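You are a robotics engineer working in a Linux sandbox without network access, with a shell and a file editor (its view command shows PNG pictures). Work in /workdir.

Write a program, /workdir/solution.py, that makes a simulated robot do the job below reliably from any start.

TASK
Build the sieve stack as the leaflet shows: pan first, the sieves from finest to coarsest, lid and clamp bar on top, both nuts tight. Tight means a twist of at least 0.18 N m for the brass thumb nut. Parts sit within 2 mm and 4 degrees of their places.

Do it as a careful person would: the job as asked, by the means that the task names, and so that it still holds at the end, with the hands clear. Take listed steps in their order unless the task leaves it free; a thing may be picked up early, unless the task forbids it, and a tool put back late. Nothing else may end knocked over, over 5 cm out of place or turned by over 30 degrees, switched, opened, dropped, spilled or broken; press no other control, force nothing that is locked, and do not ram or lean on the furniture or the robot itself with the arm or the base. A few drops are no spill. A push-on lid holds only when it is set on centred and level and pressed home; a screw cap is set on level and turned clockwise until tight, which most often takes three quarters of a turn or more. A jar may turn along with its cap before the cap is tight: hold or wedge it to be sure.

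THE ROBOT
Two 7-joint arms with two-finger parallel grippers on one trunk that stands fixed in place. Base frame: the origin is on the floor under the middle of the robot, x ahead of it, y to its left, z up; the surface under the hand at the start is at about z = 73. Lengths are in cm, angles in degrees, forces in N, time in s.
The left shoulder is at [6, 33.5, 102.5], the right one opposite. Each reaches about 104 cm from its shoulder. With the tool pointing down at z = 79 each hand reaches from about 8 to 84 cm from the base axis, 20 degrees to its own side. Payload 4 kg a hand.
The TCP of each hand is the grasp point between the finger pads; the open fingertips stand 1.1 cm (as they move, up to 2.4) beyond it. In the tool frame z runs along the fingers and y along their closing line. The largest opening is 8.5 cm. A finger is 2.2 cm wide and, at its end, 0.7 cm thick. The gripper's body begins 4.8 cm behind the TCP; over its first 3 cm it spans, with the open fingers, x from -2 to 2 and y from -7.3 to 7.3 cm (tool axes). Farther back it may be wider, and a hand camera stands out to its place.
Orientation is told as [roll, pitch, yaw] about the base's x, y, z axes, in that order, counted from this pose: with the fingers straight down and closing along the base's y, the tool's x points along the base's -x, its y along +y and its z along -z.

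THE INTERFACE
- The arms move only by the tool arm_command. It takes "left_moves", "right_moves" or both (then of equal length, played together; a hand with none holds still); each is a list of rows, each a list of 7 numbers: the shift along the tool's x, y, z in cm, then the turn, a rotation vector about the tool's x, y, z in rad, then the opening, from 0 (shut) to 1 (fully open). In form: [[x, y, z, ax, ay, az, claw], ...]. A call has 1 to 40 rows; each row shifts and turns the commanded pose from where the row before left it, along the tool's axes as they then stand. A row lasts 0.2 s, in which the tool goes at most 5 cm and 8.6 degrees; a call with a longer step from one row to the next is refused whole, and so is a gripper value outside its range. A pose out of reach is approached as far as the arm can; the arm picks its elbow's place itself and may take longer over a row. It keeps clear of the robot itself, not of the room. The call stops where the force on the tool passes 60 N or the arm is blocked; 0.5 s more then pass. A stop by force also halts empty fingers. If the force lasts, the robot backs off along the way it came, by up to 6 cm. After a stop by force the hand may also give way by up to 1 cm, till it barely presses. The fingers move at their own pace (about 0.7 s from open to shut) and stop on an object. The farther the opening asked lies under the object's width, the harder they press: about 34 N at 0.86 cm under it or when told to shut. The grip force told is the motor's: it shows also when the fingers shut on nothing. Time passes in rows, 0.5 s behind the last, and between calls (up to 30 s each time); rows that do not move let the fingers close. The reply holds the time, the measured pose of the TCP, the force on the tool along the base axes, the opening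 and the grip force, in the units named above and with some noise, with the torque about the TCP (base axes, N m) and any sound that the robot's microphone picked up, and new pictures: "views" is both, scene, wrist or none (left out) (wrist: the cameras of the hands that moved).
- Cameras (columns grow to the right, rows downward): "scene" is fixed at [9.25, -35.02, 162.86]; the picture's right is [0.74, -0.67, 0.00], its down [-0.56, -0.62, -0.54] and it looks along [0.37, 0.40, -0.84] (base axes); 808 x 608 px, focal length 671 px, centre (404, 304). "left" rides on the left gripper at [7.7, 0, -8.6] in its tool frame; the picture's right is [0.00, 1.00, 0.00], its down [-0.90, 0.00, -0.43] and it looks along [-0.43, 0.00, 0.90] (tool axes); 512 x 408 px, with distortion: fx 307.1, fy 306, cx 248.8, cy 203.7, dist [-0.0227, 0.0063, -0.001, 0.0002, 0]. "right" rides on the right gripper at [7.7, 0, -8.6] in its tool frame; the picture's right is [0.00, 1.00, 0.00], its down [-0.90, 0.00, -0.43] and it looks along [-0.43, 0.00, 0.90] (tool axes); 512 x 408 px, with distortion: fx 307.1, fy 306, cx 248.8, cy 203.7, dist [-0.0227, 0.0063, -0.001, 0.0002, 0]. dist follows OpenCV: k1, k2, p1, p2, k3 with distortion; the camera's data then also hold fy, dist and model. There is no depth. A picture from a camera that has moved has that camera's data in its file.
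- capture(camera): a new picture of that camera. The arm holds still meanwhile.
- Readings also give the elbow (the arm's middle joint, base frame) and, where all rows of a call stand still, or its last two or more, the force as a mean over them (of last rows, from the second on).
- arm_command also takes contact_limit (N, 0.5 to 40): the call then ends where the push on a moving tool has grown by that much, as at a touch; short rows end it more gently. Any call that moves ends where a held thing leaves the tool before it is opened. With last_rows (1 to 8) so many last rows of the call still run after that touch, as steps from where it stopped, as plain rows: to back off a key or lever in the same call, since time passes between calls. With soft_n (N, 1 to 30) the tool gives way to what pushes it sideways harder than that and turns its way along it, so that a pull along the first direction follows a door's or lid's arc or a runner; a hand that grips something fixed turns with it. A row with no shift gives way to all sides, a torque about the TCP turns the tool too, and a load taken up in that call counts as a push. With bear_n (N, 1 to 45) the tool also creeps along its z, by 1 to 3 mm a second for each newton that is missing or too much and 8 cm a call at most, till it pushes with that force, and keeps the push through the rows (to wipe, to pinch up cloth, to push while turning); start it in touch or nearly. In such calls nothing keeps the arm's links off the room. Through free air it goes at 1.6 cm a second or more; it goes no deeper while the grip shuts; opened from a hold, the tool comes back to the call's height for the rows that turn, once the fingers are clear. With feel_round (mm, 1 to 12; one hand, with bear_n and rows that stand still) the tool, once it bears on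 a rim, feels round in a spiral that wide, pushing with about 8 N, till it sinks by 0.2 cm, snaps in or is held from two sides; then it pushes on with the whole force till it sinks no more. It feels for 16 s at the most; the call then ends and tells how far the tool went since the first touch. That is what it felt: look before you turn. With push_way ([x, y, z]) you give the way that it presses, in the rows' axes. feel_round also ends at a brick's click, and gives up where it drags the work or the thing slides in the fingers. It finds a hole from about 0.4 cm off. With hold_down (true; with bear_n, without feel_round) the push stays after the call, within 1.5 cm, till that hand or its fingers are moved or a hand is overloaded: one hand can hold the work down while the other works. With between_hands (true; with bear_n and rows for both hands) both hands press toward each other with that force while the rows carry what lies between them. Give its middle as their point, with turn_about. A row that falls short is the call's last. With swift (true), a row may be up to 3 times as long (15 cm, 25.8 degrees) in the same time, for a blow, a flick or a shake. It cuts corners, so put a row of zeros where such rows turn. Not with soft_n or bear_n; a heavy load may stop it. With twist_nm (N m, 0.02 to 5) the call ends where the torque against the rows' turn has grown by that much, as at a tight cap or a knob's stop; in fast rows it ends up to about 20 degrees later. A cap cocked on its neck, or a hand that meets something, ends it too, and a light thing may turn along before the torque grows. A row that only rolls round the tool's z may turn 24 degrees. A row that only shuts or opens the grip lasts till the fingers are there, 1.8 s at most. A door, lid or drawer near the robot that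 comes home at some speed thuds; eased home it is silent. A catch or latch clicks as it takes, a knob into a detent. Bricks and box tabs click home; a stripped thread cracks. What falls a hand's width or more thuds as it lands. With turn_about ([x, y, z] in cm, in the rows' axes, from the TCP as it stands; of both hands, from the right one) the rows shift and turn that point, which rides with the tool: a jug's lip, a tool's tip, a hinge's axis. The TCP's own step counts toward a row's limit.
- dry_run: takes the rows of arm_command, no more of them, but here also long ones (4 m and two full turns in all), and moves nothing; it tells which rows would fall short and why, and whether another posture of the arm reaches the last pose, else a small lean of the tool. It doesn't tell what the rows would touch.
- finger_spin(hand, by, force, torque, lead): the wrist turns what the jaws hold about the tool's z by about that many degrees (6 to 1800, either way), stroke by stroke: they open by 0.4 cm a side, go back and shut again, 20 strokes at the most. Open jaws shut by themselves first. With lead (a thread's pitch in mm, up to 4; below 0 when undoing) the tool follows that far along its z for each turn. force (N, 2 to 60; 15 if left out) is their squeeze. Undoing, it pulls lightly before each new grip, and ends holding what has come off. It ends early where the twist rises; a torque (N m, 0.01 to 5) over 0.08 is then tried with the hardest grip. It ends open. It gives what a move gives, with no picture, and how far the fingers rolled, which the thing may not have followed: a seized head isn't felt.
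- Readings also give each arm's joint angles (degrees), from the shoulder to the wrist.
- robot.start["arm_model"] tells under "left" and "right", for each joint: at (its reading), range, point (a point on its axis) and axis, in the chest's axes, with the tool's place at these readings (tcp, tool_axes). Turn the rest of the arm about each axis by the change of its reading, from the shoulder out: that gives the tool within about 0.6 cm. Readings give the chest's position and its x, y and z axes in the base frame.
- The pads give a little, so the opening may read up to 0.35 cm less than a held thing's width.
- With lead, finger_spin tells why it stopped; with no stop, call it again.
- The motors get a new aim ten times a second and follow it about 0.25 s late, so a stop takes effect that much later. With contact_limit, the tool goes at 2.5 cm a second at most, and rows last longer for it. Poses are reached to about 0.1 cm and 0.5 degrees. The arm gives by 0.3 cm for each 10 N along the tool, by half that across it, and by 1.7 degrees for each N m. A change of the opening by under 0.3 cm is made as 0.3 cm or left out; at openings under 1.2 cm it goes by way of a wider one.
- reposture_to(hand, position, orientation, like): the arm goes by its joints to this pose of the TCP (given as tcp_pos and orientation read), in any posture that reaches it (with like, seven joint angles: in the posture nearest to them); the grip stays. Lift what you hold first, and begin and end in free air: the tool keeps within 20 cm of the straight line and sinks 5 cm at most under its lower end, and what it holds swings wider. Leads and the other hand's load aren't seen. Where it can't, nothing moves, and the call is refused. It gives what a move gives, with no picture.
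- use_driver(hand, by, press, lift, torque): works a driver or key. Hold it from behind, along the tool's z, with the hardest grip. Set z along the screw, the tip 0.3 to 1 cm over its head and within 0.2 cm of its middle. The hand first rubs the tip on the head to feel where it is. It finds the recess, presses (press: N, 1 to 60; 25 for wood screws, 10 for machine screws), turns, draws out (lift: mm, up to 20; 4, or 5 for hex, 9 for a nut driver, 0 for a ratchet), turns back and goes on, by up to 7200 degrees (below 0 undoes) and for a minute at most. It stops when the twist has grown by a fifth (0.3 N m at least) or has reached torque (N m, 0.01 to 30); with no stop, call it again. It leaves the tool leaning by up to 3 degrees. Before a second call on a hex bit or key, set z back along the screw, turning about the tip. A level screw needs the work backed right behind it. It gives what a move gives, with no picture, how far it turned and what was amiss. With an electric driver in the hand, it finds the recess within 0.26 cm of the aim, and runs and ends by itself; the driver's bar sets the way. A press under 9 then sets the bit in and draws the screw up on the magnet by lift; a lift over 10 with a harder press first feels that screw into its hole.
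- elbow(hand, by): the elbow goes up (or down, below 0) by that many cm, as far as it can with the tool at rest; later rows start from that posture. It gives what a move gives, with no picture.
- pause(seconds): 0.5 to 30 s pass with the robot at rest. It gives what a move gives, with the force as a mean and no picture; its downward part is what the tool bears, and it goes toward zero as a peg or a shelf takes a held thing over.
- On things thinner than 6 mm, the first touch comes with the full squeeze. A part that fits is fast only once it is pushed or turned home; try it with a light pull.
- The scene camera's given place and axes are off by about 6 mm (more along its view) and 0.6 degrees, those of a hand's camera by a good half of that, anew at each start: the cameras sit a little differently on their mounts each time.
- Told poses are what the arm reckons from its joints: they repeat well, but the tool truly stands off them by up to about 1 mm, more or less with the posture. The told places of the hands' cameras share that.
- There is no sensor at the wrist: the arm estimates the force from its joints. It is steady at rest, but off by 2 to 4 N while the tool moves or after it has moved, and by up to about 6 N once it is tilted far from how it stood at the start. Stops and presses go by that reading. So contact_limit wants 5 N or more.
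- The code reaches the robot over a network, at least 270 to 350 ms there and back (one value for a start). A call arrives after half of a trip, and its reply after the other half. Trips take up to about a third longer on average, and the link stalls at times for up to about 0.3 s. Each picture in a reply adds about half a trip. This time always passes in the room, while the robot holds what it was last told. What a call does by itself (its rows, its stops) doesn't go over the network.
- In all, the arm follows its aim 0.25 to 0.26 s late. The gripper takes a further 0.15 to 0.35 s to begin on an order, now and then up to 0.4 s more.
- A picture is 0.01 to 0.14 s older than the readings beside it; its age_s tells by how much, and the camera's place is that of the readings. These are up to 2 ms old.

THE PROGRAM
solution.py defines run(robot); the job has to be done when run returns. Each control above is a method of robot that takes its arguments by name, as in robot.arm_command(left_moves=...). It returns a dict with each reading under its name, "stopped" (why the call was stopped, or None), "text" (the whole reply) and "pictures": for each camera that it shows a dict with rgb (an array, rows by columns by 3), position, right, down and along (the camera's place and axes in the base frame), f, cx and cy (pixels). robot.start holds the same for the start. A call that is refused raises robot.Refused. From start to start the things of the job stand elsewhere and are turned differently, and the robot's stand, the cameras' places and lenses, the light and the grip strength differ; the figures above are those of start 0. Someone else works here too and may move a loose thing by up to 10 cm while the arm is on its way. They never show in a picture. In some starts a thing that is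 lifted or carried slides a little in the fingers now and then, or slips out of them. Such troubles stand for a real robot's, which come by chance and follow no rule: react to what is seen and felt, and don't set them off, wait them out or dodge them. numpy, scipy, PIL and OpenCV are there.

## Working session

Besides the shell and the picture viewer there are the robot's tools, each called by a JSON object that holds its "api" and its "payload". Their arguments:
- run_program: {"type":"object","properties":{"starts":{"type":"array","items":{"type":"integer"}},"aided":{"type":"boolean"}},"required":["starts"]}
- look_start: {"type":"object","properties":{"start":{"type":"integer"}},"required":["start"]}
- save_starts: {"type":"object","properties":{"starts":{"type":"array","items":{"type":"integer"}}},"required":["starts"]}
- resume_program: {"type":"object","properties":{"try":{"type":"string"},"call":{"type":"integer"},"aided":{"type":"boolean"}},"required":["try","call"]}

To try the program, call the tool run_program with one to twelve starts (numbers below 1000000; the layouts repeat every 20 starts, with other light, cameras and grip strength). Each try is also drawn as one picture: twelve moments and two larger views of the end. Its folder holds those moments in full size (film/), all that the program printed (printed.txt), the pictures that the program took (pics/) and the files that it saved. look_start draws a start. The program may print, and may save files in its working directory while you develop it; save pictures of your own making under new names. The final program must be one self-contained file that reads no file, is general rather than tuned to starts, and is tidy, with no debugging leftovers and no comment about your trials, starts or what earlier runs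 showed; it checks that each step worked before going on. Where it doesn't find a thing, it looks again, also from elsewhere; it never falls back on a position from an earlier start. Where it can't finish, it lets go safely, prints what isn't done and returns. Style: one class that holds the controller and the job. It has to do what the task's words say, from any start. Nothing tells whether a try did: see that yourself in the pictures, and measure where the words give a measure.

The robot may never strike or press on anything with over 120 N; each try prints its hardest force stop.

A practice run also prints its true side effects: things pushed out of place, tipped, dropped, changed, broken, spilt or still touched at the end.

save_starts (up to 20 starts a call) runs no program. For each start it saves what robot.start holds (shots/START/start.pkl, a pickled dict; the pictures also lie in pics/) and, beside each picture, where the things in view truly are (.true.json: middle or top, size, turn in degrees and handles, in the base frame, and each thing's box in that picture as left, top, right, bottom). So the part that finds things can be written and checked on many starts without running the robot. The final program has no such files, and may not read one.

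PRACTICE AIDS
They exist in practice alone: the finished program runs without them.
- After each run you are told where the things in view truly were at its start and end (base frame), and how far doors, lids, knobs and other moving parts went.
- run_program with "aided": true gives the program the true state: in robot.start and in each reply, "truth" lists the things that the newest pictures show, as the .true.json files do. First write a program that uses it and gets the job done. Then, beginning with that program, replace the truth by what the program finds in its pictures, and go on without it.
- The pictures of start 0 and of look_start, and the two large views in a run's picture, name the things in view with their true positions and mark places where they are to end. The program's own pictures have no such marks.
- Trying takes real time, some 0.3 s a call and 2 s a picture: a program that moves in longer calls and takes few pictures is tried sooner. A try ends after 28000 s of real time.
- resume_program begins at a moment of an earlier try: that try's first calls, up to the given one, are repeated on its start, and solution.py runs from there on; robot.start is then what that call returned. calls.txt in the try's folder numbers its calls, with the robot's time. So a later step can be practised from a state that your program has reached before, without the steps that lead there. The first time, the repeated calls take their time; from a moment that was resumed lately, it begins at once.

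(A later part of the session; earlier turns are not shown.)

```bash
cd /workdir && cat dev/p4*.py dev/p5*.py dev/p6*.py
```

```text
# ---------------------------------------------------------------- reach, clearance and routes

SIDE = {"left": 1, "right": -1}
OTHER = {"left": "right", "right": "left"}
UPPER_ARM, FOREARM, HAND_LENGTH = 42.08, 31.44, 30.95
DOWN = turn("y", 180)
HAND_BODY = [cylinder(3.8, -14.0, -10.0), cylinder(4.7, -35.0, -14.0), box((-5.4, -3.0), (-1.5, 1.5), (-12.0, -8.3)),
             box((3.5, 9.8), (-1.25, 1.25), (-12.2, -8.3)), box((3.5, 7.2), (-4.55, 4.55), (-16.5, -14.2))]
IDLE_HAND = shape([cylinder(11.0, -36.0, 3.0)])
COMFORT = 1.5
FLOORS = (5.5, 7.0, 12.0, 17.0, 23.0)
GATES = ([([(x, y), (x, 0.0)], [(x, 0.0)]) for x in (-8.5, 7.0, 9.3, 12.5) for y in (0.0, 11.0, 18.0)]
         + [([(x, y)], [(x, y), (5.9, 9.0), (5.9, 3.5)][skip:]) for x, y in ((0.0, 12.5), (0.0, 18.0), (7.0, 12.5))
            for skip in (0, 1)]
         + [([(0.0, y)], [(0.0, y)]) for y in (7.0, 12.5, 18.0)])
HOME_Z = TABLE_Z + 33.0


@functools.lru_cache(maxsize=None)
def hand_cloud(width):
    """Points on the hand's surface in the tool's frame."""
    return skin(finger_solids(width) + HAND_BODY)


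def shoulder(hand):
    return np.array([6.0, 33.5 * SIDE[hand], 102.5])


def home(hand):
    return shift(42.0, 20.0 * SIDE[hand], HOME_Z) @ turn("z", 25 * SIDE[hand]) @ DOWN


def posture(hand, tools):
    """For each tool pose, with the elbow up: how far the wrist is from the shoulder, its bend and its roll."""
    line_out = tools[:, :3, 3] - HAND_LENGTH * tools[:, :3, 2] - shoulder(hand)
    reach = np.linalg.norm(line_out, axis=1)
    axis = unit(line_out)
    along = (UPPER_ARM ** 2 - FOREARM ** 2 + reach ** 2) / (2 * reach)
    lifted = np.array([-0.2, 0.2 * SIDE[hand], 1.0])
    lifted = unit(lifted - (axis @ lifted)[:, None] * axis) * np.sqrt(np.maximum(UPPER_ARM ** 2 - along ** 2, 0))[:, None]
    forearm = np.einsum("nij,ni->nj", tools[:, :3, :3], unit((reach - along)[:, None] * axis - lifted))
    return reach, np.degrees(np.arccos(np.clip(forearm[:, 2], -1, 1))), np.degrees(np.arctan2(forearm[:, 1], forearm[:, 0]))


def strain(hand, tools):
    """How awkward each tool pose is for the arm; infinite where it cannot take it."""
    reach, bend, roll = posture(hand, tools)
    cost = ((np.maximum(reach - 68.0, 0) / 2.5) ** 2 + (np.maximum(30.0 - reach, 0) / 2.5) ** 2
            + (np.maximum(bend - 95.0, 0) / 8.0) ** 2 + (np.maximum(np.abs(roll) - 95.0, 0) / 25.0) ** 2)
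    return np.where((reach < 72.8) & (reach > 25.5) & (bend < 112.0) & (np.abs(roll) < 155.0), cost, np.inf)


def turning(hand, start, tools):
    """The cost of rolling the wrist from one tool pose to each of the others."""
    return np.abs(posture(hand, tools)[2] - posture(hand, start[None])[2]) / 200.0


def within_reach(hand, tool):
    """The tool pose, drawn level toward the shoulder as far as the arm needs."""
    line_out = tool[:3, 3] - HAND_LENGTH * tool[:3, 2] - shoulder(hand)
    excess = np.linalg.norm(line_out[:2]) - math.sqrt(max(71.0 ** 2 - line_out[2] ** 2, 0.0))
    return shift(*(-max(excess, 0.0) * unit(line_out[:2]))) @ tool


def clearances(cloud, tools, obstacles):
    """The gap, up to COMFORT, that the cloud keeps from each obstacle at each tool pose."""
    result = np.empty((len(tools), len(obstacles)))
    for index, other in enumerate(obstacles):
        local = (inverse(other.pose) @ tools).astype(np.float32)
        points = local[:, :3, :3] @ cloud.T.astype(np.float32) + local[:, :3, 3:]
        near = np.ones(points[:, 0].shape, bool)
        for axis in range(3):
            near &= (points[:, axis] > other.body.low[axis] - COMFORT) & (points[:, axis] < other.body.high[axis] + COMFORT)
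        gaps = np.full(near.shape, COMFORT)
        gaps[near] = gap_to(other.body.solids, points.transpose(0, 2, 1)[near])
        result[:, index] = np.minimum(gaps.min(1), COMFORT)
    return result


def awkwardness(hand, stations, cloud, obstacles):
    """The cost of each option; stations lists, for each point of the motion, one tool pose an option."""
    cost = np.max([strain(hand, tools) for tools in stations], axis=0)
    able = np.isfinite(cost)
    if able.any():
        gaps = np.min([clearances(cloud, tools[able], obstacles) for tools in stations], axis=0)
        below = np.array([other.body is TABLE or other.body is BOARD for other in obstacles])
        gaps = np.where(below, np.minimum(4.0 * gaps + 0.3, COMFORT), gaps)
        cost[able] += np.where(gaps.min(1) < 0.1, np.inf, (2.0 * (COMFORT - gaps) ** 2).sum(1))
    return cost


def viewpoint(target, distance, yaw, pitch=0.0, roll=0.0):
    """A tool pose whose camera has the target in plain view, clear of the fingers."""
    rotation = turn("z", yaw) @ turn("y", pitch) @ turn("x", roll) @ DOWN
    spot = CAMERA_MOUNT[:3, 3] + distance * np.array([-0.3, 0.0, 0.954])
    return shift(*(np.asarray(target) - carry(rotation, spot))) @ rotation


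def to_state(tool):
    """A tool pose as place, lean from the vertical and spin, in which routes run straight."""
    lean = align(-UP, tool[:3, 2])
    level = lean.T @ tool @ DOWN
    return np.r_[tool[:3, 3], rotation_vector(lean)[:2], math.atan2(level[1, 0], level[0, 0])]


def from_states(states):
    tools = np.tile(np.eye(4), (len(states), 1, 1))
    lean = Rotation.from_rotvec(np.c_[states[:, 3:5], np.zeros(len(states))])
    tools[:, :3, :3] = (lean * Rotation.from_rotvec(states[:, 5:] * UP)).as_matrix() @ DOWN[:3, :3]
    tools[:, :3, 3] = states[:, :3]
    return tools


def leg(start, end, step, parts=1):
    """Tool poses from one state to another, so many parts a row."""
    change = end - start
    count = parts * max(1, math.ceil(np.linalg.norm(change[:3]) / step),
                        math.ceil(math.degrees(np.linalg.norm(change[3:5]) + abs(change[5])) / 8.2))
    return from_states(start + change * np.arange(1, count + 1)[:, None] / count)


def straight(start, end, step=4.5):
    """Tool poses, one a row, along the short way between two poses."""
    first, last = to_state(start), to_state(end)
    last[5] -= math.tau * round((last[5] - first[5]) / math.tau)
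    return list(leg(first, last, step))


def rolled(tool, degrees, step, about=(0.0, 0.0, 0.0)):
    """Tool poses, one a row, for a roll that is clockwise above zero, about a point in the tool's frame."""
    angles = np.linspace(0.0, degrees, math.ceil(abs(degrees) / step) + 1)
    return [tool @ shift(*about) @ turn("z", angle) @ inverse(shift(*about)) for angle in angles]


def corner_lists(hand, start, goal, cloud, loaded):
    """Ways between two tool poses, each as its corners near the start and near the goal.
    A load may also stay low till it is beside its goal, and rise there."""
    def over(tool, floor):
        return within_reach(hand, shift(z=max(TABLE_Z + floor - carry(tool, cloud)[:, 2].min(), 0.0)) @ tool)

    for floor, leave, arrive in itertools.product(FLOORS, (0.0, -8.0), (0.0, -8.0)):
        out, gate = shift(leave) @ start, shift(arrive) @ goal
        yield [out, over(out, floor)], [over(gate, floor), gate]
    halt = home(hand)[:3, 3] + 4.0 * UP
    yield [over(start, FLOORS[-1]), shift(*halt)], [shift(*halt), over(goal, FLOORS[-1])]
    side = math.copysign(1.0, start[1, 3] - goal[1, 3])
    for floor, away, (low, high), top in itertools.product(FLOORS[:2], (0.0, 8.0), GATES if loaded else (),
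                                                           (0.0, 12.0, FLOORS[-1])):
        lows = [over(shift(x, side * y, -TABLE_Z) @ goal, floor) for x, y in low]
        highs = [over(shift(x, side * y) @ goal, top) for x, y in high + [(0.0, 0.0)]]
        yield [over(start, floor), over(shift(away, side * away) @ start, floor)], lows + highs


def hazard(base, load, tools):
    """How bad it would be to lose the load at each tool pose: the higher the worse, and
    worse again where it would fall onto a post or near the table's edge."""
    x, y, z = (inverse(base) @ tools @ load.grip)[:, :3, 3].T
    over_post = np.hypot(x, np.abs(y) - POST_Y) < min(load.body.high[0] + 1.0, 5.0)
    return np.maximum(z, 0.0) * (1.0 + 2.0 * over_post + np.clip(-x - 2.0, 0.0, 6.0))


def routes(hand, start, roll, goal, cloud, obstacles, risk=None):
    """Clear ways from a tool pose, at which the wrist has that roll, to another; the cheapest first.
    With a load, risk gives the cost of a row at each tool pose."""
    first, last = to_state(start), to_state(goal)
    rolls = np.unwrap(posture(hand, np.r_[[start], leg(first, last, 3.0)])[2], period=360.0)
    last[5] -= math.tau * round((rolls[-1] + 360.0 * round((roll - rolls[0]) / 360.0)) / 360.0)
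    options = {}
    for early, late in corner_lists(hand, start, goal, cloud, risk is not None):
        states = ([first] + [np.r_[tool[:3, 3], first[3:]] for tool in early]
                  + [np.r_[tool[:3, 3], last[3:]] for tool in late] + [last])
        legs = [(a, b) for a, b in zip(states, states[1:]) if np.abs(a - b).max() > 1e-9] or [(first, last)]
        tools = np.concatenate([leg(a, b, 4.5, parts=3) for a, b in legs])
        length = sum(np.linalg.norm((a - b)[:3]) + 2.0 for a, b in legs)
        options[round(length + (risk(tools).sum() / 3 if risk else 0.0), 6)] = legs, tools
    needed = np.minimum(clearances(cloud, np.array([start, goal]), obstacles).min(0) - 0.1, COMFORT - 0.3)
    for cost in sorted(options):
        legs, tools = options[cost]
        if all((clearances(cloud, tools[offset::3], obstacles) >= needed).all() for offset in range(3)):
            path = []
            for a, b in legs:
                path += path[-1:] + list(leg(a, b, 4.5))
            yield path


def rows_along(start, tools, width):
    """The rows of arm_command that lead from a tool pose through the others."""
    steps = [inverse(a) @ b for a, b in zip([start] + list(tools), tools)]
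    return [np.r_[step[:3, 3], rotation_vector(step), min(width / 8.5, 1.0)].round(6).tolist() for step in steps]
# ---------------------------------------------------------------- holding and setting down

APPROACH, HOVER = 6.0, 1.5


def spun(body, place):
    """The poses in which the body fills the same room."""
    return np.array([place @ turn("z", heading) for heading in range(0, 360, 180 if body is BAR else 15)])


def either_way(values):
    return sorted({*values, *(-value for value in values)})


def holds(grasp):
    """The tool's poses in the frame of a body that is held so, each with its cost."""
    tips = skin(finger_solids(grasp.width)[::6])
    for slant, slide, side, depth in itertools.product(either_way(grasp.slants), either_way(grasp.slides),
                                                       grasp.sides, grasp.depths):
        hold = shift(slide) @ grasp.frame @ turn("y", slant) @ turn("z", side) @ DOWN @ shift(z=-depth)
        raised = max(grasp.floor - carry(hold, tips)[:, 2].min(), 0.0)
        yield grasp.cost + 0.05 * abs(slant) + 0.3 * abs(slide) + 3.0 * (depth - grasp.depths[0]), shift(z=raised) @ hold


def grasp_cloud(grasp):
    """Points on the hand as it is open for the grasp, and on its fingers as they hold."""
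    return np.vstack([hand_cloud(grasp.opening), skin(finger_solids(grasp.width)[::6])])


def pick_costs(hand, grasp, tools, obstacles):
    return awkwardness(hand, [tools, tools @ shift(z=-APPROACH)], grasp_cloud(grasp), obstacles)


def best_place(hand, grasp, hold, target, obstacles, start):
    """The cost and the pose of the best of the target's places for a body that is held so, from a tool pose."""
    tools, cloud = target.places @ hold, grasp_cloud(grasp)
    over = shift(z=target.hover) @ tools
    stations = [tools, over] + [target.places @ turn("z", -angle) @ hold for angle in target.screwing]
    costs = awkwardness(hand, stations, cloud, obstacles) + target.costs + turning(hand, start, tools)
    able = np.isfinite(costs)
    if target.way_in and able.any():
        way_in = [offset @ over[able] for offset in target.way_in]
        costs[able] += np.minimum(0.3 * awkwardness(hand, way_in, cloud, obstacles), 2.5)
    return costs.min(), target.places[costs.argmin()]


def alike(poses, one):
    """Which of the poses are turned by less than 30 degrees from the one."""
    return (poses[:, :3, :3] * one[:3, :3]).sum((1, 2)) > 2.75


def best_grasp(hand, part, grasps, target, obstacles):
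    """The best way for the hand to take the part to the target: its cost, the part's pose as turned for it,
    the grasp, and the tool's pose in the part's frame."""
    places = spun(part.body, part.pose)
    options = []
    for grasp in grasps:
        for cost, hold in holds(grasp):
            costs = cost + pick_costs(hand, grasp, places @ hold, obstacles)
            options.append((costs + sum(4.0 * alike(places @ hold, tool) for tool in part.tried), grasp, hold))
    best = np.inf, None, None, None
    for costs, grasp, hold in sorted(options, key=lambda option: option[0].min()):
        if costs.min() < best[0]:
            easiest = places[costs.argmin()] @ hold
            cost, goal = best_place(hand, grasp, hold, target, obstacles, easiest)
            costs = costs + cost + turning(hand, goal @ hold, places @ hold) - turning(hand, goal @ hold, easiest[None])
            best = min(best, (costs.min(), places[costs.argmin()], grasp, hold), key=lambda option: option[0])
    return best


def target_of(places, costs=0.0, hover=HOVER, screwing=(), way_in=()):
    """Places for a held body, with their costs. The body halts over them by hover, has to turn there by
    the angles of screwing, and best comes to the halt by the offsets of way_in."""
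    return SimpleNamespace(places=np.array(places), costs=np.array(costs), hover=hover, screwing=screwing, way_in=way_in)


def seat_target(body, seat):
    """The poses in which a body is set into its seat, from behind if it can be, or onto its thread."""
    places, hover = spun(body, shift(z=body.thread) @ seat), body.entry + HOVER
    if body.thread:
        return target_of(places, hover=hover, screwing=(90, 180))
    low = min(TABLE_Z + 4.0 - seat[2, 3], 0.0)
    return target_of(places, hover=hover, way_in=[shift(3.0), shift(9.3), shift(9.3, 0.0, low)])


def rest_target(body, spot):
    """The poses in which a body may be let go on a spot, or just over it where a finger needs the room."""
    places, costs = [], []
    for lean, height in itertools.product(either_way(body.rests), (0.0, 0.9)):
        place = turn("x" if body is BAR else "y", lean) @ shift(*-middle(body, np.eye(4)))
        place = shift(z=height - lowest(body, place)) @ place
        places += [spot @ turn("z", heading) @ place for heading in range(0, 360, 30)]
        costs += [body.rests[abs(lean)] + 10.0 * height] * 12
    return target_of(places, costs, hover=2.0)


def grip_in_view(body, grip, view):
    """The pose of a held body in the tool's frame by the view, and how well it matches."""
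    before = view.tool @ grip
    place, score = fit(body, before, [view], (), FINE, HELD, before)
    leans = (0, -12, 12, -25, 25) + ((-40, 40, -55, 55) if score < 0.25 else ())
    guesses = [view.tool @ shift(z=1.7 + drop) @ turn("y", lean) @ shift(z=-1.7) @ grip
               for lean in leans for drop in (0.0, 0.5)]
    slid, slid_score = max((fit(body, guess, [view], (), COARSE + FINE, SLID, guess) for guess in guesses),
                           key=lambda result: result[1])
    if slid_score > max(score + 0.08, 0.3):
        place, score = slid, slid_score
    return inverse(view.tool) @ place, score
# ---------------------------------------------------------------- the controller and the job

USUAL_JOINTS = [10.0, 11.0, -10.0, 92.0, 2.0, 78.0, 133.0]
NUT_GRASP = NUT.grasps[0]
FIRST_TURN, WOUND_BACK, SCREWING_HEIGHT = 200.0, 135.0, 3.15
TIGHTENING_TORQUE, LEAST_TORQUE = 0.3, 0.2


class SieveStacker:
    """Builds the sieve stack with both hands, steered by the hand cameras."""

    def __init__(self, robot):
        self.robot = robot
        self.readings = dict(robot.start)
        self.offset = {hand: np.zeros(3) for hand in SIDE}
        self.bias = {hand: np.zeros(3) for hand in SIDE}
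        self.mount = {hand: np.eye(4) for hand in SIDE}
        self.wood = {}
        self.aim = {hand: self.measured(hand) for hand in SIDE}
        self.opening = {hand: 8.5 for hand in SIDE}
        self.load = {hand: None for hand in SIDE}
        self.table = thing("table", TABLE, place=shift(z=TABLE_Z))
        self.wall, self.leaflet = thing("wall", WALL), thing("leaflet", LEAFLET)
        self.base, self.board = thing("base", BASE), thing("board", BOARD)
        self.parts = [thing(*entry) for entry in STACK]

    # ------------------------------------------------------------ moving

    def measured(self, hand):
        """The tool's pose by the newest readings."""
        angles = self.readings[hand + "_orientation"]
        place = np.array(self.readings[hand + "_tcp_pos"]) + self.bias[hand]
        return pose(Rotation.from_euler("xyz", angles, degrees=True).as_matrix(), place) @ DOWN

    def wrist_roll(self, hand):
        return -SIDE[hand] * self.readings[hand + "_joint angles"][6]

    def command(self, control, **arguments):
        reply = getattr(self.robot, control)(**arguments)
        self.readings.update(reply)
        return reply

    def move(self, hand, tools, width=None, look=False, bound=False, **options):
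        """Takes the tool through the poses, one a row; bound says that it holds something fast and may lag.
        The reply tells whether it arrived, and may hold a view."""
        if width is not None:
            self.opening[hand] = width
        rows = rows_along(self.aim[hand], list(tools) + [tools[-1]] * look, self.opening[hand])
        while rows:
            batch, rows = rows[:40], rows[40:]
            if look and not rows:
                options["views"] = "wrist"
            reply = self.command("arm_command", **{hand + "_moves": batch}, **options)
            if reply["stopped"]:
                break
        reply["view"] = self.view_of(hand, reply) if "views" in options else None
        reached = self.measured(hand)
        error = np.r_[reached[:3, 3] - tools[-1][:3, 3], rotation_vector(reached @ inverse(tools[-1]))]
        error = np.zeros(6) if bound else error
        astray = reply["stopped"] or np.linalg.norm(error[:3]) > 0.5 or np.linalg.norm(error[3:]) > 0.03
        self.aim[hand] = reached if astray else nudge(tools[-1], 0.4 * error)
        reply["arrived"] = not astray
        return reply

    def go(self, hand, goal, step=4.5, **options):
        """Moves the tool straight to a pose, by so many cm a row."""
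        return self.move(hand, straight(self.aim[hand], goal, step), **options)

    def rise(self, hand, height, **options):
        return self.go(hand, shift(z=height) @ self.aim[hand], 1.5, **options)

    def set_fingers(self, hand, width):
        self.move(hand, [self.aim[hand]], width, bound=True)

    def obstacles(self, hand, but=None):
        idle = thing("hand", IDLE_HAND, place=self.aim[OTHER[hand]])
        things = [self.table, self.wall, self.board, self.base, self.leaflet, idle] + self.parts
        return [other for other in things if other.pose is not None and other is not but]

    def travel(self, hand, goal, width=None, look=False):
        """Moves the hand and its load to a pose by a clear way; None where it does not get there."""
        load = self.load[hand]
        widths = {round(self.readings[hand + "_width"] * 2) / 2} | ({width} if width else set())
        clouds = [hand_cloud(one) for one in widths] + ([carry(load.grip, skin(load.body.solids))] if load else [])
        for last_try in (False, True):
            ways = routes(hand, self.aim[hand], self.wrist_roll(hand), goal, np.vstack(clouds),
                          self.obstacles(hand, load), load and functools.partial(hazard, self.base.pose, load))
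            ways = list(itertools.islice(ways, 4))
            for path in ways:
                rows = rows_along(self.aim[hand], path[::-(len(path) // 40 + 1)][::-1], self.opening[hand])
                if "every row is in reach" in self.robot.dry_run(**{hand + "_moves": rows})["text"]:
                    reply = self.move(hand, path, width, look)
                    return reply if reply["arrived"] else None
            if last_try or not ways:
                return None
            self.reposture(hand)

    def reposture(self, hand):
        """Takes the arm up and into its usual posture."""
        above = shift(z=max(HOME_Z - self.aim[hand][2, 3], 0.0)) @ self.aim[hand]
        self.go(hand, within_reach(hand, above), 2.0)
        try:
            self.command("reposture_to", hand=hand, position=home(hand)[:3, 3].tolist(),
                         orientation=[0.0, 0.0, 25.0 * SIDE[hand]], like=USUAL_JOINTS)
        except self.robot.Refused:
            return
        self.aim[hand] = self.measured(hand)

    def parking(self, hand):
        x, y = self.base.pose[:2, 3]
        return shift(min(x - 6.0, 42.0), y + 34.0 * SIDE[hand], TABLE_Z + 27.0) @ turn("z", 90 * SIDE[hand]) @ DOWN

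    def park(self, hand):
        """Takes the hand out of the other's way."""
        if np.linalg.norm((self.parking(hand) - self.aim[hand])[:3, 3]) > 3.0:
            if not self.travel(hand, self.parking(hand)):
                self.reposture(hand)
                self.travel(hand, self.parking(hand))

    # ------------------------------------------------------------ looking

    def view_of(self, hand, reply):
        view = make_view(reply["pictures"][hand], hand, reply[hand + "_width"])
        self.calibrated(view)
        self.bias[hand] = view.tool[:3, 3] - reply[hand + "_tcp_pos"]
        return view

    def calibrated(self, view):
        """Puts the view's camera where it truly is."""
        told = shift(*self.offset[view.hand]) @ view.told
        view.camera, view.tool = told @ self.mount[view.hand], told @ inverse(CAMERA_MOUNT)
        view.wood = self.wood.get(view.hand)

    def view_costs(self, hand, tools):
        return awkwardness(hand, [np.array(tools)], hand_cloud(8.5), self.obstacles(hand))

    def look_from(self, hand, tools):
        """A view from each of the poses that the hand can get to."""
        views = []
        for tool in (within_reach(hand, tool) for tool in tools):
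            if np.isfinite(self.view_costs(hand, [tool])[0]):
                reply = self.travel(hand, tool, 8.5, look=True)
                if reply:
                    views.append(reply["view"])
        return views

    def look_at(self, hand, target, distance, count):
        """Views of a point from several sides."""
        tools = np.array([viewpoint(target, distance, SIDE[hand] * yaw, pitch, roll) for yaw in range(0, 181, 30)
                          for pitch, roll in ((0, 0), (-20, 0), (20, 0), (0, 20), (0, -20))])
        costs = self.view_costs(hand, tools)
        rays = unit((tools @ CAMERA_MOUNT)[:, :3, 3] - target)
        views = []
        while len(views) < count and np.isfinite(costs.min()):
            turning = np.abs(posture(hand, tools)[2] - self.wrist_roll(hand))
            best = np.argmin(costs + turning / 60.0)
            views += self.look_from(hand, [tools[best]])
            costs += np.maximum(45.0 - np.degrees(np.arccos(np.minimum(rays @ rays[best], 1.0))), 0.0) / 5.0
            costs[best] = np.inf
        return views
```

```bash
cd /workdir && cat dev/p7*.py dev/p9*.py
```

```text
    def locate_base(self):
        """Finds the base from high up, well enough to move round it."""
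        best = None, 0.0
        for spots in ((), ((54.0, 14.0), (36.0, 8.0), (50.0, 34.0))):
            for hand in sorted(SIDE, key=lambda one: -abs(self.aim[one][1, 3])):
                if self.readings[hand + "_joint angles"][1] < 0:
                    self.reposture(hand)
                tools = [pose(home(hand)[:3, :3], (x, y * SIDE[hand], HOME_Z)) for x, y in spots]
                views = self.look_from(hand, tools + [home(hand)])
                if views:
                    self.learn_wood(hand, views)
                    best = max(best, find_base(views), key=lambda result: result[1])
            if best[1] > 0.53:
                break
        if best[1] < 0.4:
            raise RuntimeError("the base was not found")
        self.place_table(best[0])

    def place_table(self, base):
        """Sets the poses of the base and of what stands fixed round it."""
        self.place_base(base)
        self.board.pose, self.wall.pose = self.base.pose @ shift(3.0), self.base.pose

    def place_base(self, place):
        """Sets the pose of the base and of the parts that are fitted."""
        self.base.pose = pose(place[:3, :3], (*place[:2, 3], TABLE_Z + 1.0))
        for part in self.parts:
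            if part.done:
                part.pose = self.base.pose @ part.seat

    def follow_base(self, views):
        """Keeps track of the base, which stands loose; False where the views do not show it near its place."""
        others = [part for part in self.parts if part.pose is not None]
        place, score = fit(BASE, self.base.pose, views, others, FINE, RESTING)
        if score < 0.5:
            guesses = [self.base.pose @ shift(0.7 * x, 0.7 * y) @ turn("z", 6 * yaw)
                       for x, y, yaw in itertools.product((-1, 0, 1), repeat=3)]
            place, score = best_fit(BASE, guesses, views, others, RESTING)
        if score > 0.42:
            self.place_base(place)
        return score > 0.42

    def regain_base(self, hand):
        """Takes the hand away and lets the other one look for the base."""
        self.go(hand, shift(z=max(HOME_Z - 4.0 - self.aim[hand][2, 3], 0.0)) @ self.aim[hand], 2.0)
        self.park(hand)
        views = self.look_at(OTHER[hand], carry(self.base.pose, 8.0 * UP), 32.0, 3)
        if not self.follow_base(views):
            place, score = find_base(views)
            if score < 0.25:
                raise RuntimeError("the base was not found again")
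            self.place_base(place)
            self.follow_base(views)
        self.park(OTHER[hand])

    def learn_wood(self, hand, views):
        self.wood[hand] = wood_colour(views)
        for view in views:
            self.calibrated(view)

    def calibrate(self, hand, first):
        """Measures how the hand's camera sits from views of the base, and ties the hand's frame to the base."""
        side, centre = SIDE[hand], self.base.pose[:3, 3]
        tools = [shift(*centre) @ shift(-5.0, 5.0 * side, 25.0) @ turn("z", side * yaw) @ DOWN
                 for yaw in (30, 90, 150, 210)]
        tools += [viewpoint(centre + 8.0 * UP, distance, side * yaw, pitch, roll) for distance, yaw, pitch, roll in
                  ((27, 150, -20, 0), (30, 100, 0, 20), (27, 60, -20, 0), (30, 60, 20, 0), (30, 30, 0, -20))]
        views = self.look_from(hand, tools)
        error, place, score = fit_mount(self.base, views)
        if len(views) < 4 or score < 0.4:
            raise RuntimeError(f"the {hand} camera could not be calibrated on the base")
        if first:
            self.place_table(place)
        self.mount[hand], self.offset[hand] = error, self.base.pose[:3, 3] - place[:3, 3]
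        self.bias[hand] = self.bias[hand] + self.offset[hand]
        self.aim[hand] = shift(*self.offset[hand]) @ self.aim[hand]
        return views

    def survey(self, hand):
        """Views of the hand's half of the table."""
        side, centre = SIDE[hand], self.base.pose[:3, 3]
        return self.look_from(hand, [
            viewpoint(centre + (x, side * y, 1.0), distance, side * yaw, pitch) for x, y, distance, yaw, pitch in
            ((15, 7, 35, 25, 0), (10, 27, 33, 45, 0), (3, 33, 32, 90, 8), (0, 20, 32, 120, 0))])

    def take_stock(self):
        """Calibrates both cameras and finds the leaflet and the parts."""
        views = []
        for hand in SIDE:
            self.park(OTHER[hand])
            close = self.calibrate(hand, first=not views)
            wide = self.survey(hand)
            self.wood[hand] = wood_colour(wide or close)
            views += close + wide
        for view in views:
            self.calibrated(view)
        self.leaflet.pose = find_leaflet(views, self.base)
        for body, part in itertools.product((SIEVE, LID, PAN, BAR, NUT), self.parts):
            if part.body is body:
                self.find(part, views)
        left, right = self.parts[-2:]
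        if left.pose is not None and right.pose is not None and left.pose[1, 3] < right.pose[1, 3]:
            left.pose, left.views, right.pose, right.views = right.pose, right.views, left.pose, left.views

    def neighbours(self, part):
        return [self.base] + [other for other in self.parts if other is not part and other.pose is not None]

    def on_table(self, points):
        """Which points lie over the table in front of the leaflet."""
        x, y = np.moveaxis(points[..., :2] - self.board.pose[:2, 3], -1, 0)
        inside = (-18.0 < x) & (x < 25.0) & (np.abs(y) < 54.0)
        if self.leaflet.pose is not None:
            inside &= carry(inverse(self.leaflet.pose), points * (1, 1, 0) + TABLE_Z * UP)[..., 0] < -1.0
        return inside

    def find(self, part, views, spots=(), least=0.33):
        """Whether the views show the part: lying on the table, or fallen in any way round one of the spots."""
        body, others = part.body, self.neighbours(part)
        peaks = colour_peaks(part, views, others, self.on_table(np.stack([GRID_X, GRID_Y, 0.0 * GRID_X], -1)))
        fits = find_lying(part, views, others, peaks)
        if spots:
            guesses = [place for place, _ in fits] + [
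                shift(z=share * body.entry) @ self.base.pose @ part.seat @ turn("y", lean)
                for share, lean in ((0.0, 0), (1.0, 0), (0.5, -10), (0.5, 10))]
            spots = apart(list(spots) + [peak[:3, 3] + (TABLE_Z + 2.0) * UP for peak in peaks], 9.0)
            fits = filter(None, (find_fallen(part, views, others, spot, guesses) for spot in spots))
            fits = [(place, score - 0.35 * (not is_borne(body, place, others + [self.table, self.board])))
                    for place, score in fits if self.on_table(middle(body, place))]
        place, score = max(fits, key=lambda result: result[1], default=(None, 0.0))
        if score < least:
            return False
        place = place @ upturned(body) if body is BAR and tilt(place) > 90.0 else place
        part.views = views_of(place, views, 4)
        part.pose = settled(body, *fit(body, place, part.views, others), part.views, others)[0]
        return True

    def search(self, part):
        """Looks for a part that is not where it was: round that place, round the base and over the whole table."""
        top = carry(self.base.pose, UP * max([2.0] + [other.seat[2, 3] + 1.0 for other in self.parts if other.done]))
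        last = top if part.pose is None else np.r_[middle(part.body, part.pose)[:2], TABLE_Z + 2.0]
        if np.linalg.norm((last - top)[:2]) < 13.0:
            last = np.r_[(last + top)[:2] / 2, top[2]]
        hand, part.pose, views = self.nearer_hand(last), None, []
        for one, spot in ((hand, last), (hand, None), (OTHER[hand], top), (OTHER[hand], None), (hand, top)):
            self.park(OTHER[one])
            new = self.survey(one) if spot is None else self.look_at(one, spot, 29.0, 3)
            if new and spot is not None and np.linalg.norm(spot - top) < 13.0:
                self.follow_base(new)
            views += new
            if new and self.find(part, views, [last, top]):
                return
        if not self.find(part, views, [last, top], least=0.1):
            raise RuntimeError(f"the {part.name} was not found")

    def nearer_hand(self, point):
        return "left" if point[1] > self.base.pose[1, 3] else "right"

    def track(self, part, views, afresh=False):
        """Refines the part's pose with new views; False where it is no longer there."""
        body, others = part.body, self.neighbours(part)
        place, score = fit(body, part.pose, views, others, COARSE[1:] + FINE)
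        if np.linalg.norm(middle(body, place) - middle(body, part.pose)) > 1.0 or score < 0.25:
            return False
        part.views = (views + part.views)[:5]
        guesses = [part.pose]
        if afresh:
            heading = math.degrees(math.atan2(part.pose[1, 0], part.pose[0, 0]))
            guesses += lying_guesses(body, shift(*middle(body, part.pose)[:2]) @ turn("z", heading), body.leans)
        part.pose = settled(body, *best_fit(body, guesses, part.views, others), part.views, others)[0]
        return True

    # ------------------------------------------------------------ taking and setting down

    def free_spot(self, hand, part):
        """A level spot on the board with room for the part."""
        radius = part.body.high[0]
        spots = np.array([self.base.pose @ shift(x, SIDE[hand] * y) for x in np.arange(radius - 7.0, 13.5 - radius)
                          for y in np.arange(radius + 10.0, 34.5 - radius)])
        room = np.min([gap_to(other.body.solids, carry(inverse(other.pose), spots[:, :3, 3] + UP))
                       for other in self.neighbours(part)], axis=0) - radius
        from_middle = np.linalg.norm(spots[:, :2, 3] - carry(self.base.pose, (3.0, 24.0 * SIDE[hand], 0.0))[:2], axis=1)
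        return spots[np.argmax(np.minimum(room, 8.0) - 0.1 * from_middle)]

    def plan(self, part):
        """The hand that is to take the part, the part's pose turned for it, the grasp, and the tool's pose in the
        part's frame. A part that cannot go straight to its seat is first laid on the board."""
        body = part.body
        for direct in (True, False) if tilt(part.pose) < 3.0 or body is not NUT else (False,):
            options = []
            for hand in SIDE:
                target = (seat_target(body, self.base.pose @ part.seat) if direct
                          else rest_target(body, self.free_spot(hand, part)))
                obstacles = [other for other in self.obstacles(hand, part) if other.body is not IDLE_HAND]
                obstacles.append(thing("hand", IDLE_HAND, place=self.parking(OTHER[hand])))
                cost, *way = best_grasp(hand, part, body.grasps[:1] if direct else body.grasps, target, obstacles)
                across = max(SIDE[hand] * (self.base.pose[1, 3] - part.pose[1, 3]), 0.0)
                options.append((cost + 0.2 * across, hand, *way))
            cost, *way = min(options, key=lambda option: option[0])
            if cost < (20.0 if direct else np.inf):
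                return way
        return None

    def pick_up(self, part):
        """Takes the part. Gives the hand that holds it, or None after a failed try."""
        body = part.body
        if body is NUT or tilt(part.pose) > 1.0 or len(part.views) < 2:
            hand = self.nearer_hand(part.pose[:3, 3])
            self.park(OTHER[hand])
            views = self.look_at(hand, middle(body, part.pose), 17.0 if body is NUT else 21.0, 2)
            if views and not self.track(part, views, afresh=True):
                return self.search(part)
        if self.in_seat(part):
            return None
        plan = self.plan(part)
        if plan is None:
            return self.search(part)
        hand, part.pose, part.grasp, hold = plan
        part.tried.append(part.pose @ hold)
        self.park(OTHER[hand])
        reply = self.travel(hand, part.pose @ hold @ shift(z=-APPROACH), part.grasp.opening, look=True)
        if not reply or not self.track(part, [reply["view"]]):
            return self.search(part)
        tool = part.pose @ hold
        if not np.isfinite(pick_costs(hand, part.grasp, tool[None], self.obstacles(hand, part))[0]):
            return None
        self.go(hand, tool @ shift(z=-APPROACH / 2), 1.5, **{"contact_limit": 10.0} if tilt(part.pose) > 35.0 else {})
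        reply = self.go(hand, tool, 0.5, look=True, contact_limit=10.0)
        if reply["arrived"] and self.track(part, [reply["view"]]):
            error = inverse(self.measured(hand)) @ part.pose @ hold
            if np.linalg.norm(error[:3, 3]) < 0.5:
                if body is NUT and abs(error[0, 3]) > 0.06:
                    self.go(hand, self.aim[hand] @ shift(error[0, 3]))
                self.set_fingers(hand, 0.0)
                part.grip, part.views, self.load[hand] = inverse(hold), [], part
                if self.holding(hand) and self.check_grip(hand, self.rise(hand, 4.0, look=True)):
                    part.tried = []
                    return hand
        self.let_go(hand, part.grasp.opening)
        return self.search(part)

    def holding(self, hand):
        return abs(self.readings[hand + "_width"] - self.load[hand].grasp.width) < 0.33

    def check_grip(self, hand, reply):
        """Whether the load is still in the fingers; takes from the reply's view how it sits there."""
        part = self.load[hand]
        if self.holding(hand) and reply and reply["view"]:
            part.grip, part.views = grip_in_view(part.body, part.grip, reply["view"])[0], [reply["view"]]
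        part.pose = self.measured(hand) @ part.grip
        return self.holding(hand)

    def let_go(self, hand, width):
        """Opens the fingers and backs off; gives a view of what they held."""
        self.set_fingers(hand, width)
        self.load[hand] = None
        return self.go(hand, self.aim[hand] @ shift(z=-APPROACH), 1.5, look=True)["view"]

    def place_for(self, hand, target):
        """The cost and the pose of the best of the target's places for the load."""
        part = self.load[hand]
        return best_place(hand, part.grasp, inverse(part.grip), target, self.obstacles(hand, part), self.aim[hand])

    def bring(self, hand, target):
        """Carries the load to just over the best of the target's places, and gives that place; else None."""
        part = self.load[hand]
        for _ in range(5):
            cost, place = self.place_for(hand, target)
            if not np.isfinite(cost):
                return None
            over = shift(z=target.hover) @ place
            reply = self.travel(hand, over @ inverse(part.grip), look=True)
            if not self.check_grip(hand, reply):
                return None
            error = inverse(over) @ part.pose
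            if reply and np.linalg.norm(error[:3, 3]) < 0.6 and tilt(error) < 4.0:
                return place
            if not reply:
                target.costs = target.costs + 4.0 * alike(target.places, place)
        return None

    def lower(self, hand, place, start, end):
        """Lowers the load between two heights over the place until it touches; gives how high it then is."""
        part = self.load[hand]
        tool = place @ inverse(part.grip)
        self.go(hand, shift(z=start) @ tool, 1.0)
        reply = self.go(hand, shift(z=end) @ tool, 0.18, look=True, contact_limit=7.0)
        self.check_grip(hand, reply)
        return middle(part.body, part.pose)[2] - middle(part.body, place)[2]

    def set_aside(self, hand):
        """Sets the load down on a free spot of the board."""
        part = self.load[hand]
        place = self.bring(hand, rest_target(part.body, self.free_spot(hand, part)))
        if place is not None:
            self.lower(hand, place, 0.8, -0.25)
        elif self.holding(hand):
            raise RuntimeError(f"no place was found to set the {part.name} down")
        self.let_go(hand, part.grasp.opening)
        self.search(part)

    # ------------------------------------------------------------ fitting the parts

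    @staticmethod
    def held_to_fit(part):
        """Whether the part sits in the fingers so that it can be fitted: a nut has to be in line with the wrist."""
        return part.grasp is part.body.grasps[0] and not (part.body.thread and tilt(DOWN @ part.grip) > 5.0)

    def put_in(self, hand):
        """Carries the load to its seat and sets it in; gives its place there, or None."""
        part = self.load[hand]
        for _ in range(3):
            if not self.held_to_fit(part):
                return None
            place = self.bring(hand, seat_target(part.body, self.base.pose @ part.seat))
            if place is None:
                return None
            on_base = inverse(self.base.pose) @ place
            if self.follow_base(part.views):
                return on_base if self.insert(hand, on_base) else None
            self.regain_base(hand)
        return None

    def insert(self, hand, on_base):
        """Lowers the load into its seat; where it catches on the rim, tries round about."""
        part = self.load[hand]
        body = part.body
        for way in (None, 0, 180, 60, 240, 120, 300):
            aside = np.zeros(3) if way is None else carry(turn("z", way), (1.2 * body.play, 0.0, 0.0))
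            place = shift(*aside) @ self.base.pose @ on_base
            cost = self.place_for(hand, target_of([place]))[0]
            if not np.isfinite(cost) or not self.held_to_fit(part):
                return False
            height = self.lower(hand, place, body.entry + 0.5, -0.7)
            if not self.holding(hand):
                return False
            if -0.45 < height < 0.4 and tilt(part.pose) < 3.5 and (not body.thread or self.start_thread(hand)):
                return True
            if not self.check_grip(hand, self.rise(hand, body.entry + 1.2 - height, look=True)):
                return False
            self.follow_base(part.views)
        return False

    def start_thread(self, hand):
        """Turns the held nut under a light push. The thread has caught if the nut goes down with the turn."""
        resting, axis = self.aim[hand], self.load[hand].grip[:3, 3]
        self.move(hand, [shift(z=-0.25) @ resting], bound=True)
        height = self.measured(hand)[2, 3]
        self.move(hand, rolled(self.aim[hand], FIRST_TURN, 8.0, axis), bound=True)
        sunk = height - self.measured(hand)[2, 3]
        caught = sunk > 0.5 * THREAD_PITCH * FIRST_TURN / 360.0
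        if not caught:
            self.move(hand, rolled(shift(z=0.2) @ self.aim[hand], -FIRST_TURN, 8.0, axis), bound=True)
        return caught and self.holding(hand)

    def release_at(self, hand, part, on_base):
        """Lets go of the part at a place on the base and sees where it stays."""
        part.pose = self.base.pose @ on_base
        views = [self.let_go(hand, part.grasp.opening)]
        self.follow_base(views)
        place, others = self.base.pose @ on_base, self.neighbours(part)
        part.pose, score = fit(part.body, place, views, others, FINE, RESTING)
        part.views = views
        if score > max(fit(part.body, place, views, others, COARSE + FINE)[1] - 0.08, 0.35) and self.in_seat(part):
            return
        part.pose = place
        views = self.look_at(hand, middle(part.body, place), 19.0, 2)
        if not self.follow_base(views):
            self.regain_base(hand)
        part.pose = self.base.pose @ on_base
        if not self.track(part, views):
            self.search(part)

    def in_seat(self, part):
        """Whether the part was last seen in its seat, or a nut on its thread."""
        error = inverse(self.base.pose @ part.seat) @ part.pose
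        x, y, z = error[:3, 3]
        return math.hypot(x, y) < 0.2 and -0.2 < z < part.body.thread + 0.2 and tilt(error) < 4.0

    def regrip(self, hand, place):
        """Winds the open hand back and takes hold of the nut at its place."""
        path = rolled(self.aim[hand], self.wrist_roll(hand) - WOUND_BACK, 23.0)
        upright = align(path[-1][:3, 2], -UP) @ path[-1]
        goal = pose(upright[:3, :3], place[:3, 3] + SCREWING_HEIGHT * UP)
        arrived = self.move(hand, path + straight(path[-1], goal, 1.0))["arrived"]
        if arrived:
            self.set_fingers(hand, 0.0)
        return arrived and abs(self.readings[hand + "_width"] - NUT_GRASP.width) < 0.33

    def twist_borne(self, hand):
        """Twists the held nut a little more and lets go: the wrist's torque falls by what the nut bore."""
        tool = shift(z=self.measured(hand)[2, 3] - self.aim[hand][2, 3]) @ self.aim[hand]
        loaded = self.move(hand, rolled(tool, 4.0, 2.0), bound=True)[hand + "_wrist_torque"][2]
        self.set_fingers(hand, NUT_GRASP.opening)
        return loaded - self.readings[hand + "_wrist_torque"][2]

    def screw_down(self, hand, nut):
        """Runs the nut down its thread and tightens it, slowly and with a push that keeps the base from turning."""
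        seat, nut.grasp, hold = self.base.pose @ nut.seat, NUT_GRASP, next(holds(NUT_GRASP))[1]
        cost, place = best_place(hand, NUT_GRASP, hold, seat_target(NUT, seat), self.obstacles(hand, nut), self.aim[hand])
        if not np.isfinite(cost) or not self.travel(hand, place @ hold @ shift(z=-APPROACH), NUT_GRASP.opening):
            return False
        left = np.clip(nut.pose[2, 3] - seat[2, 3], 0.0, NUT.thread - THREAD_PITCH * FIRST_TURN / 360.0)
        tight, twists = False, []
        for _ in range(20):
            if tight or not self.regrip(hand, shift(z=left) @ seat):
                break
            last_turns = left < 1.3 * THREAD_PITCH
            angle, step, push = (195.0, 5.0, 0.35) if last_turns else (270.0, 23.0, 0.15)
            start, roll = self.aim[hand], self.wrist_roll(hand)
            reply = self.move(hand, rolled(shift(z=-push) @ start, angle, step), bound=True, twist_nm=TIGHTENING_TORQUE)
            turned = roll - self.wrist_roll(hand) if reply["stopped"] else angle
            left = max(left - THREAD_PITCH * turned / 360.0, 0.0)
            if last_turns or reply["stopped"]:
                twists.append(self.twist_borne(hand))
                tight = twists[-1] > TIGHTENING_TORQUE or sum(twist > LEAST_TORQUE for twist in twists) > 1
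            else:
                self.set_fingers(hand, NUT_GRASP.opening)
        self.release_at(hand, nut, shift(z=0.0 if tight else left) @ nut.seat)
        return tight and self.in_seat(nut) and nut.pose[2, 3] < seat[2, 3] + 0.2

    def fetch(self, part):
        """One try at bringing the part into its seat. Gives the hand that took it, if any."""
        hand = self.pick_up(part)
        if hand is None:
            return None
        on_base = self.put_in(hand)
        if on_base is not None:
            self.release_at(hand, part, on_base)
        elif self.holding(hand):
            self.set_aside(hand)
        else:
            self.let_go(hand, part.grasp.opening)
            self.search(part)
        return hand

    def install(self, part):
        """Fits the part, trying again after whatever goes wrong."""
        hand = self.nearer_hand((self.base.pose @ part.seat)[:3, 3])
        if part.pose is None:
            self.search(part)
        for _ in range(10):
            if not self.in_seat(part):
                hand = self.fetch(part) or hand
            if self.in_seat(part) and (not part.body.thread or self.screw_down(hand, part)):
                part.done = True
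                return self.place_base(self.base.pose)
        raise RuntimeError(f"the {part.name} could not be fitted")

    def build(self):
        try:
            self.locate_base()
            self.take_stock()
            for part in self.parts:
                self.install(part)
        except (RuntimeError, self.robot.Refused) as trouble:
            print(f"Stopped: {trouble}.")
        self.withdraw()
        missing = [part.name for part in self.parts if not part.done]
        print("Not done: " + ", ".join(missing) + "." if missing else "The stack is built and both nuts are tight.")

    def withdraw(self):
        """Sets down what a hand still holds and takes both hands clear."""
        for hand in SIDE:
            if self.load[hand]:
                self.go(hand, shift(z=-30.0) @ self.aim[hand], 0.4, contact_limit=7.0)
                self.let_go(hand, self.load[hand].grasp.opening)
            if self.base.pose is not None:
                self.park(hand)

def run(robot):
    SieveStacker(robot).build()
```

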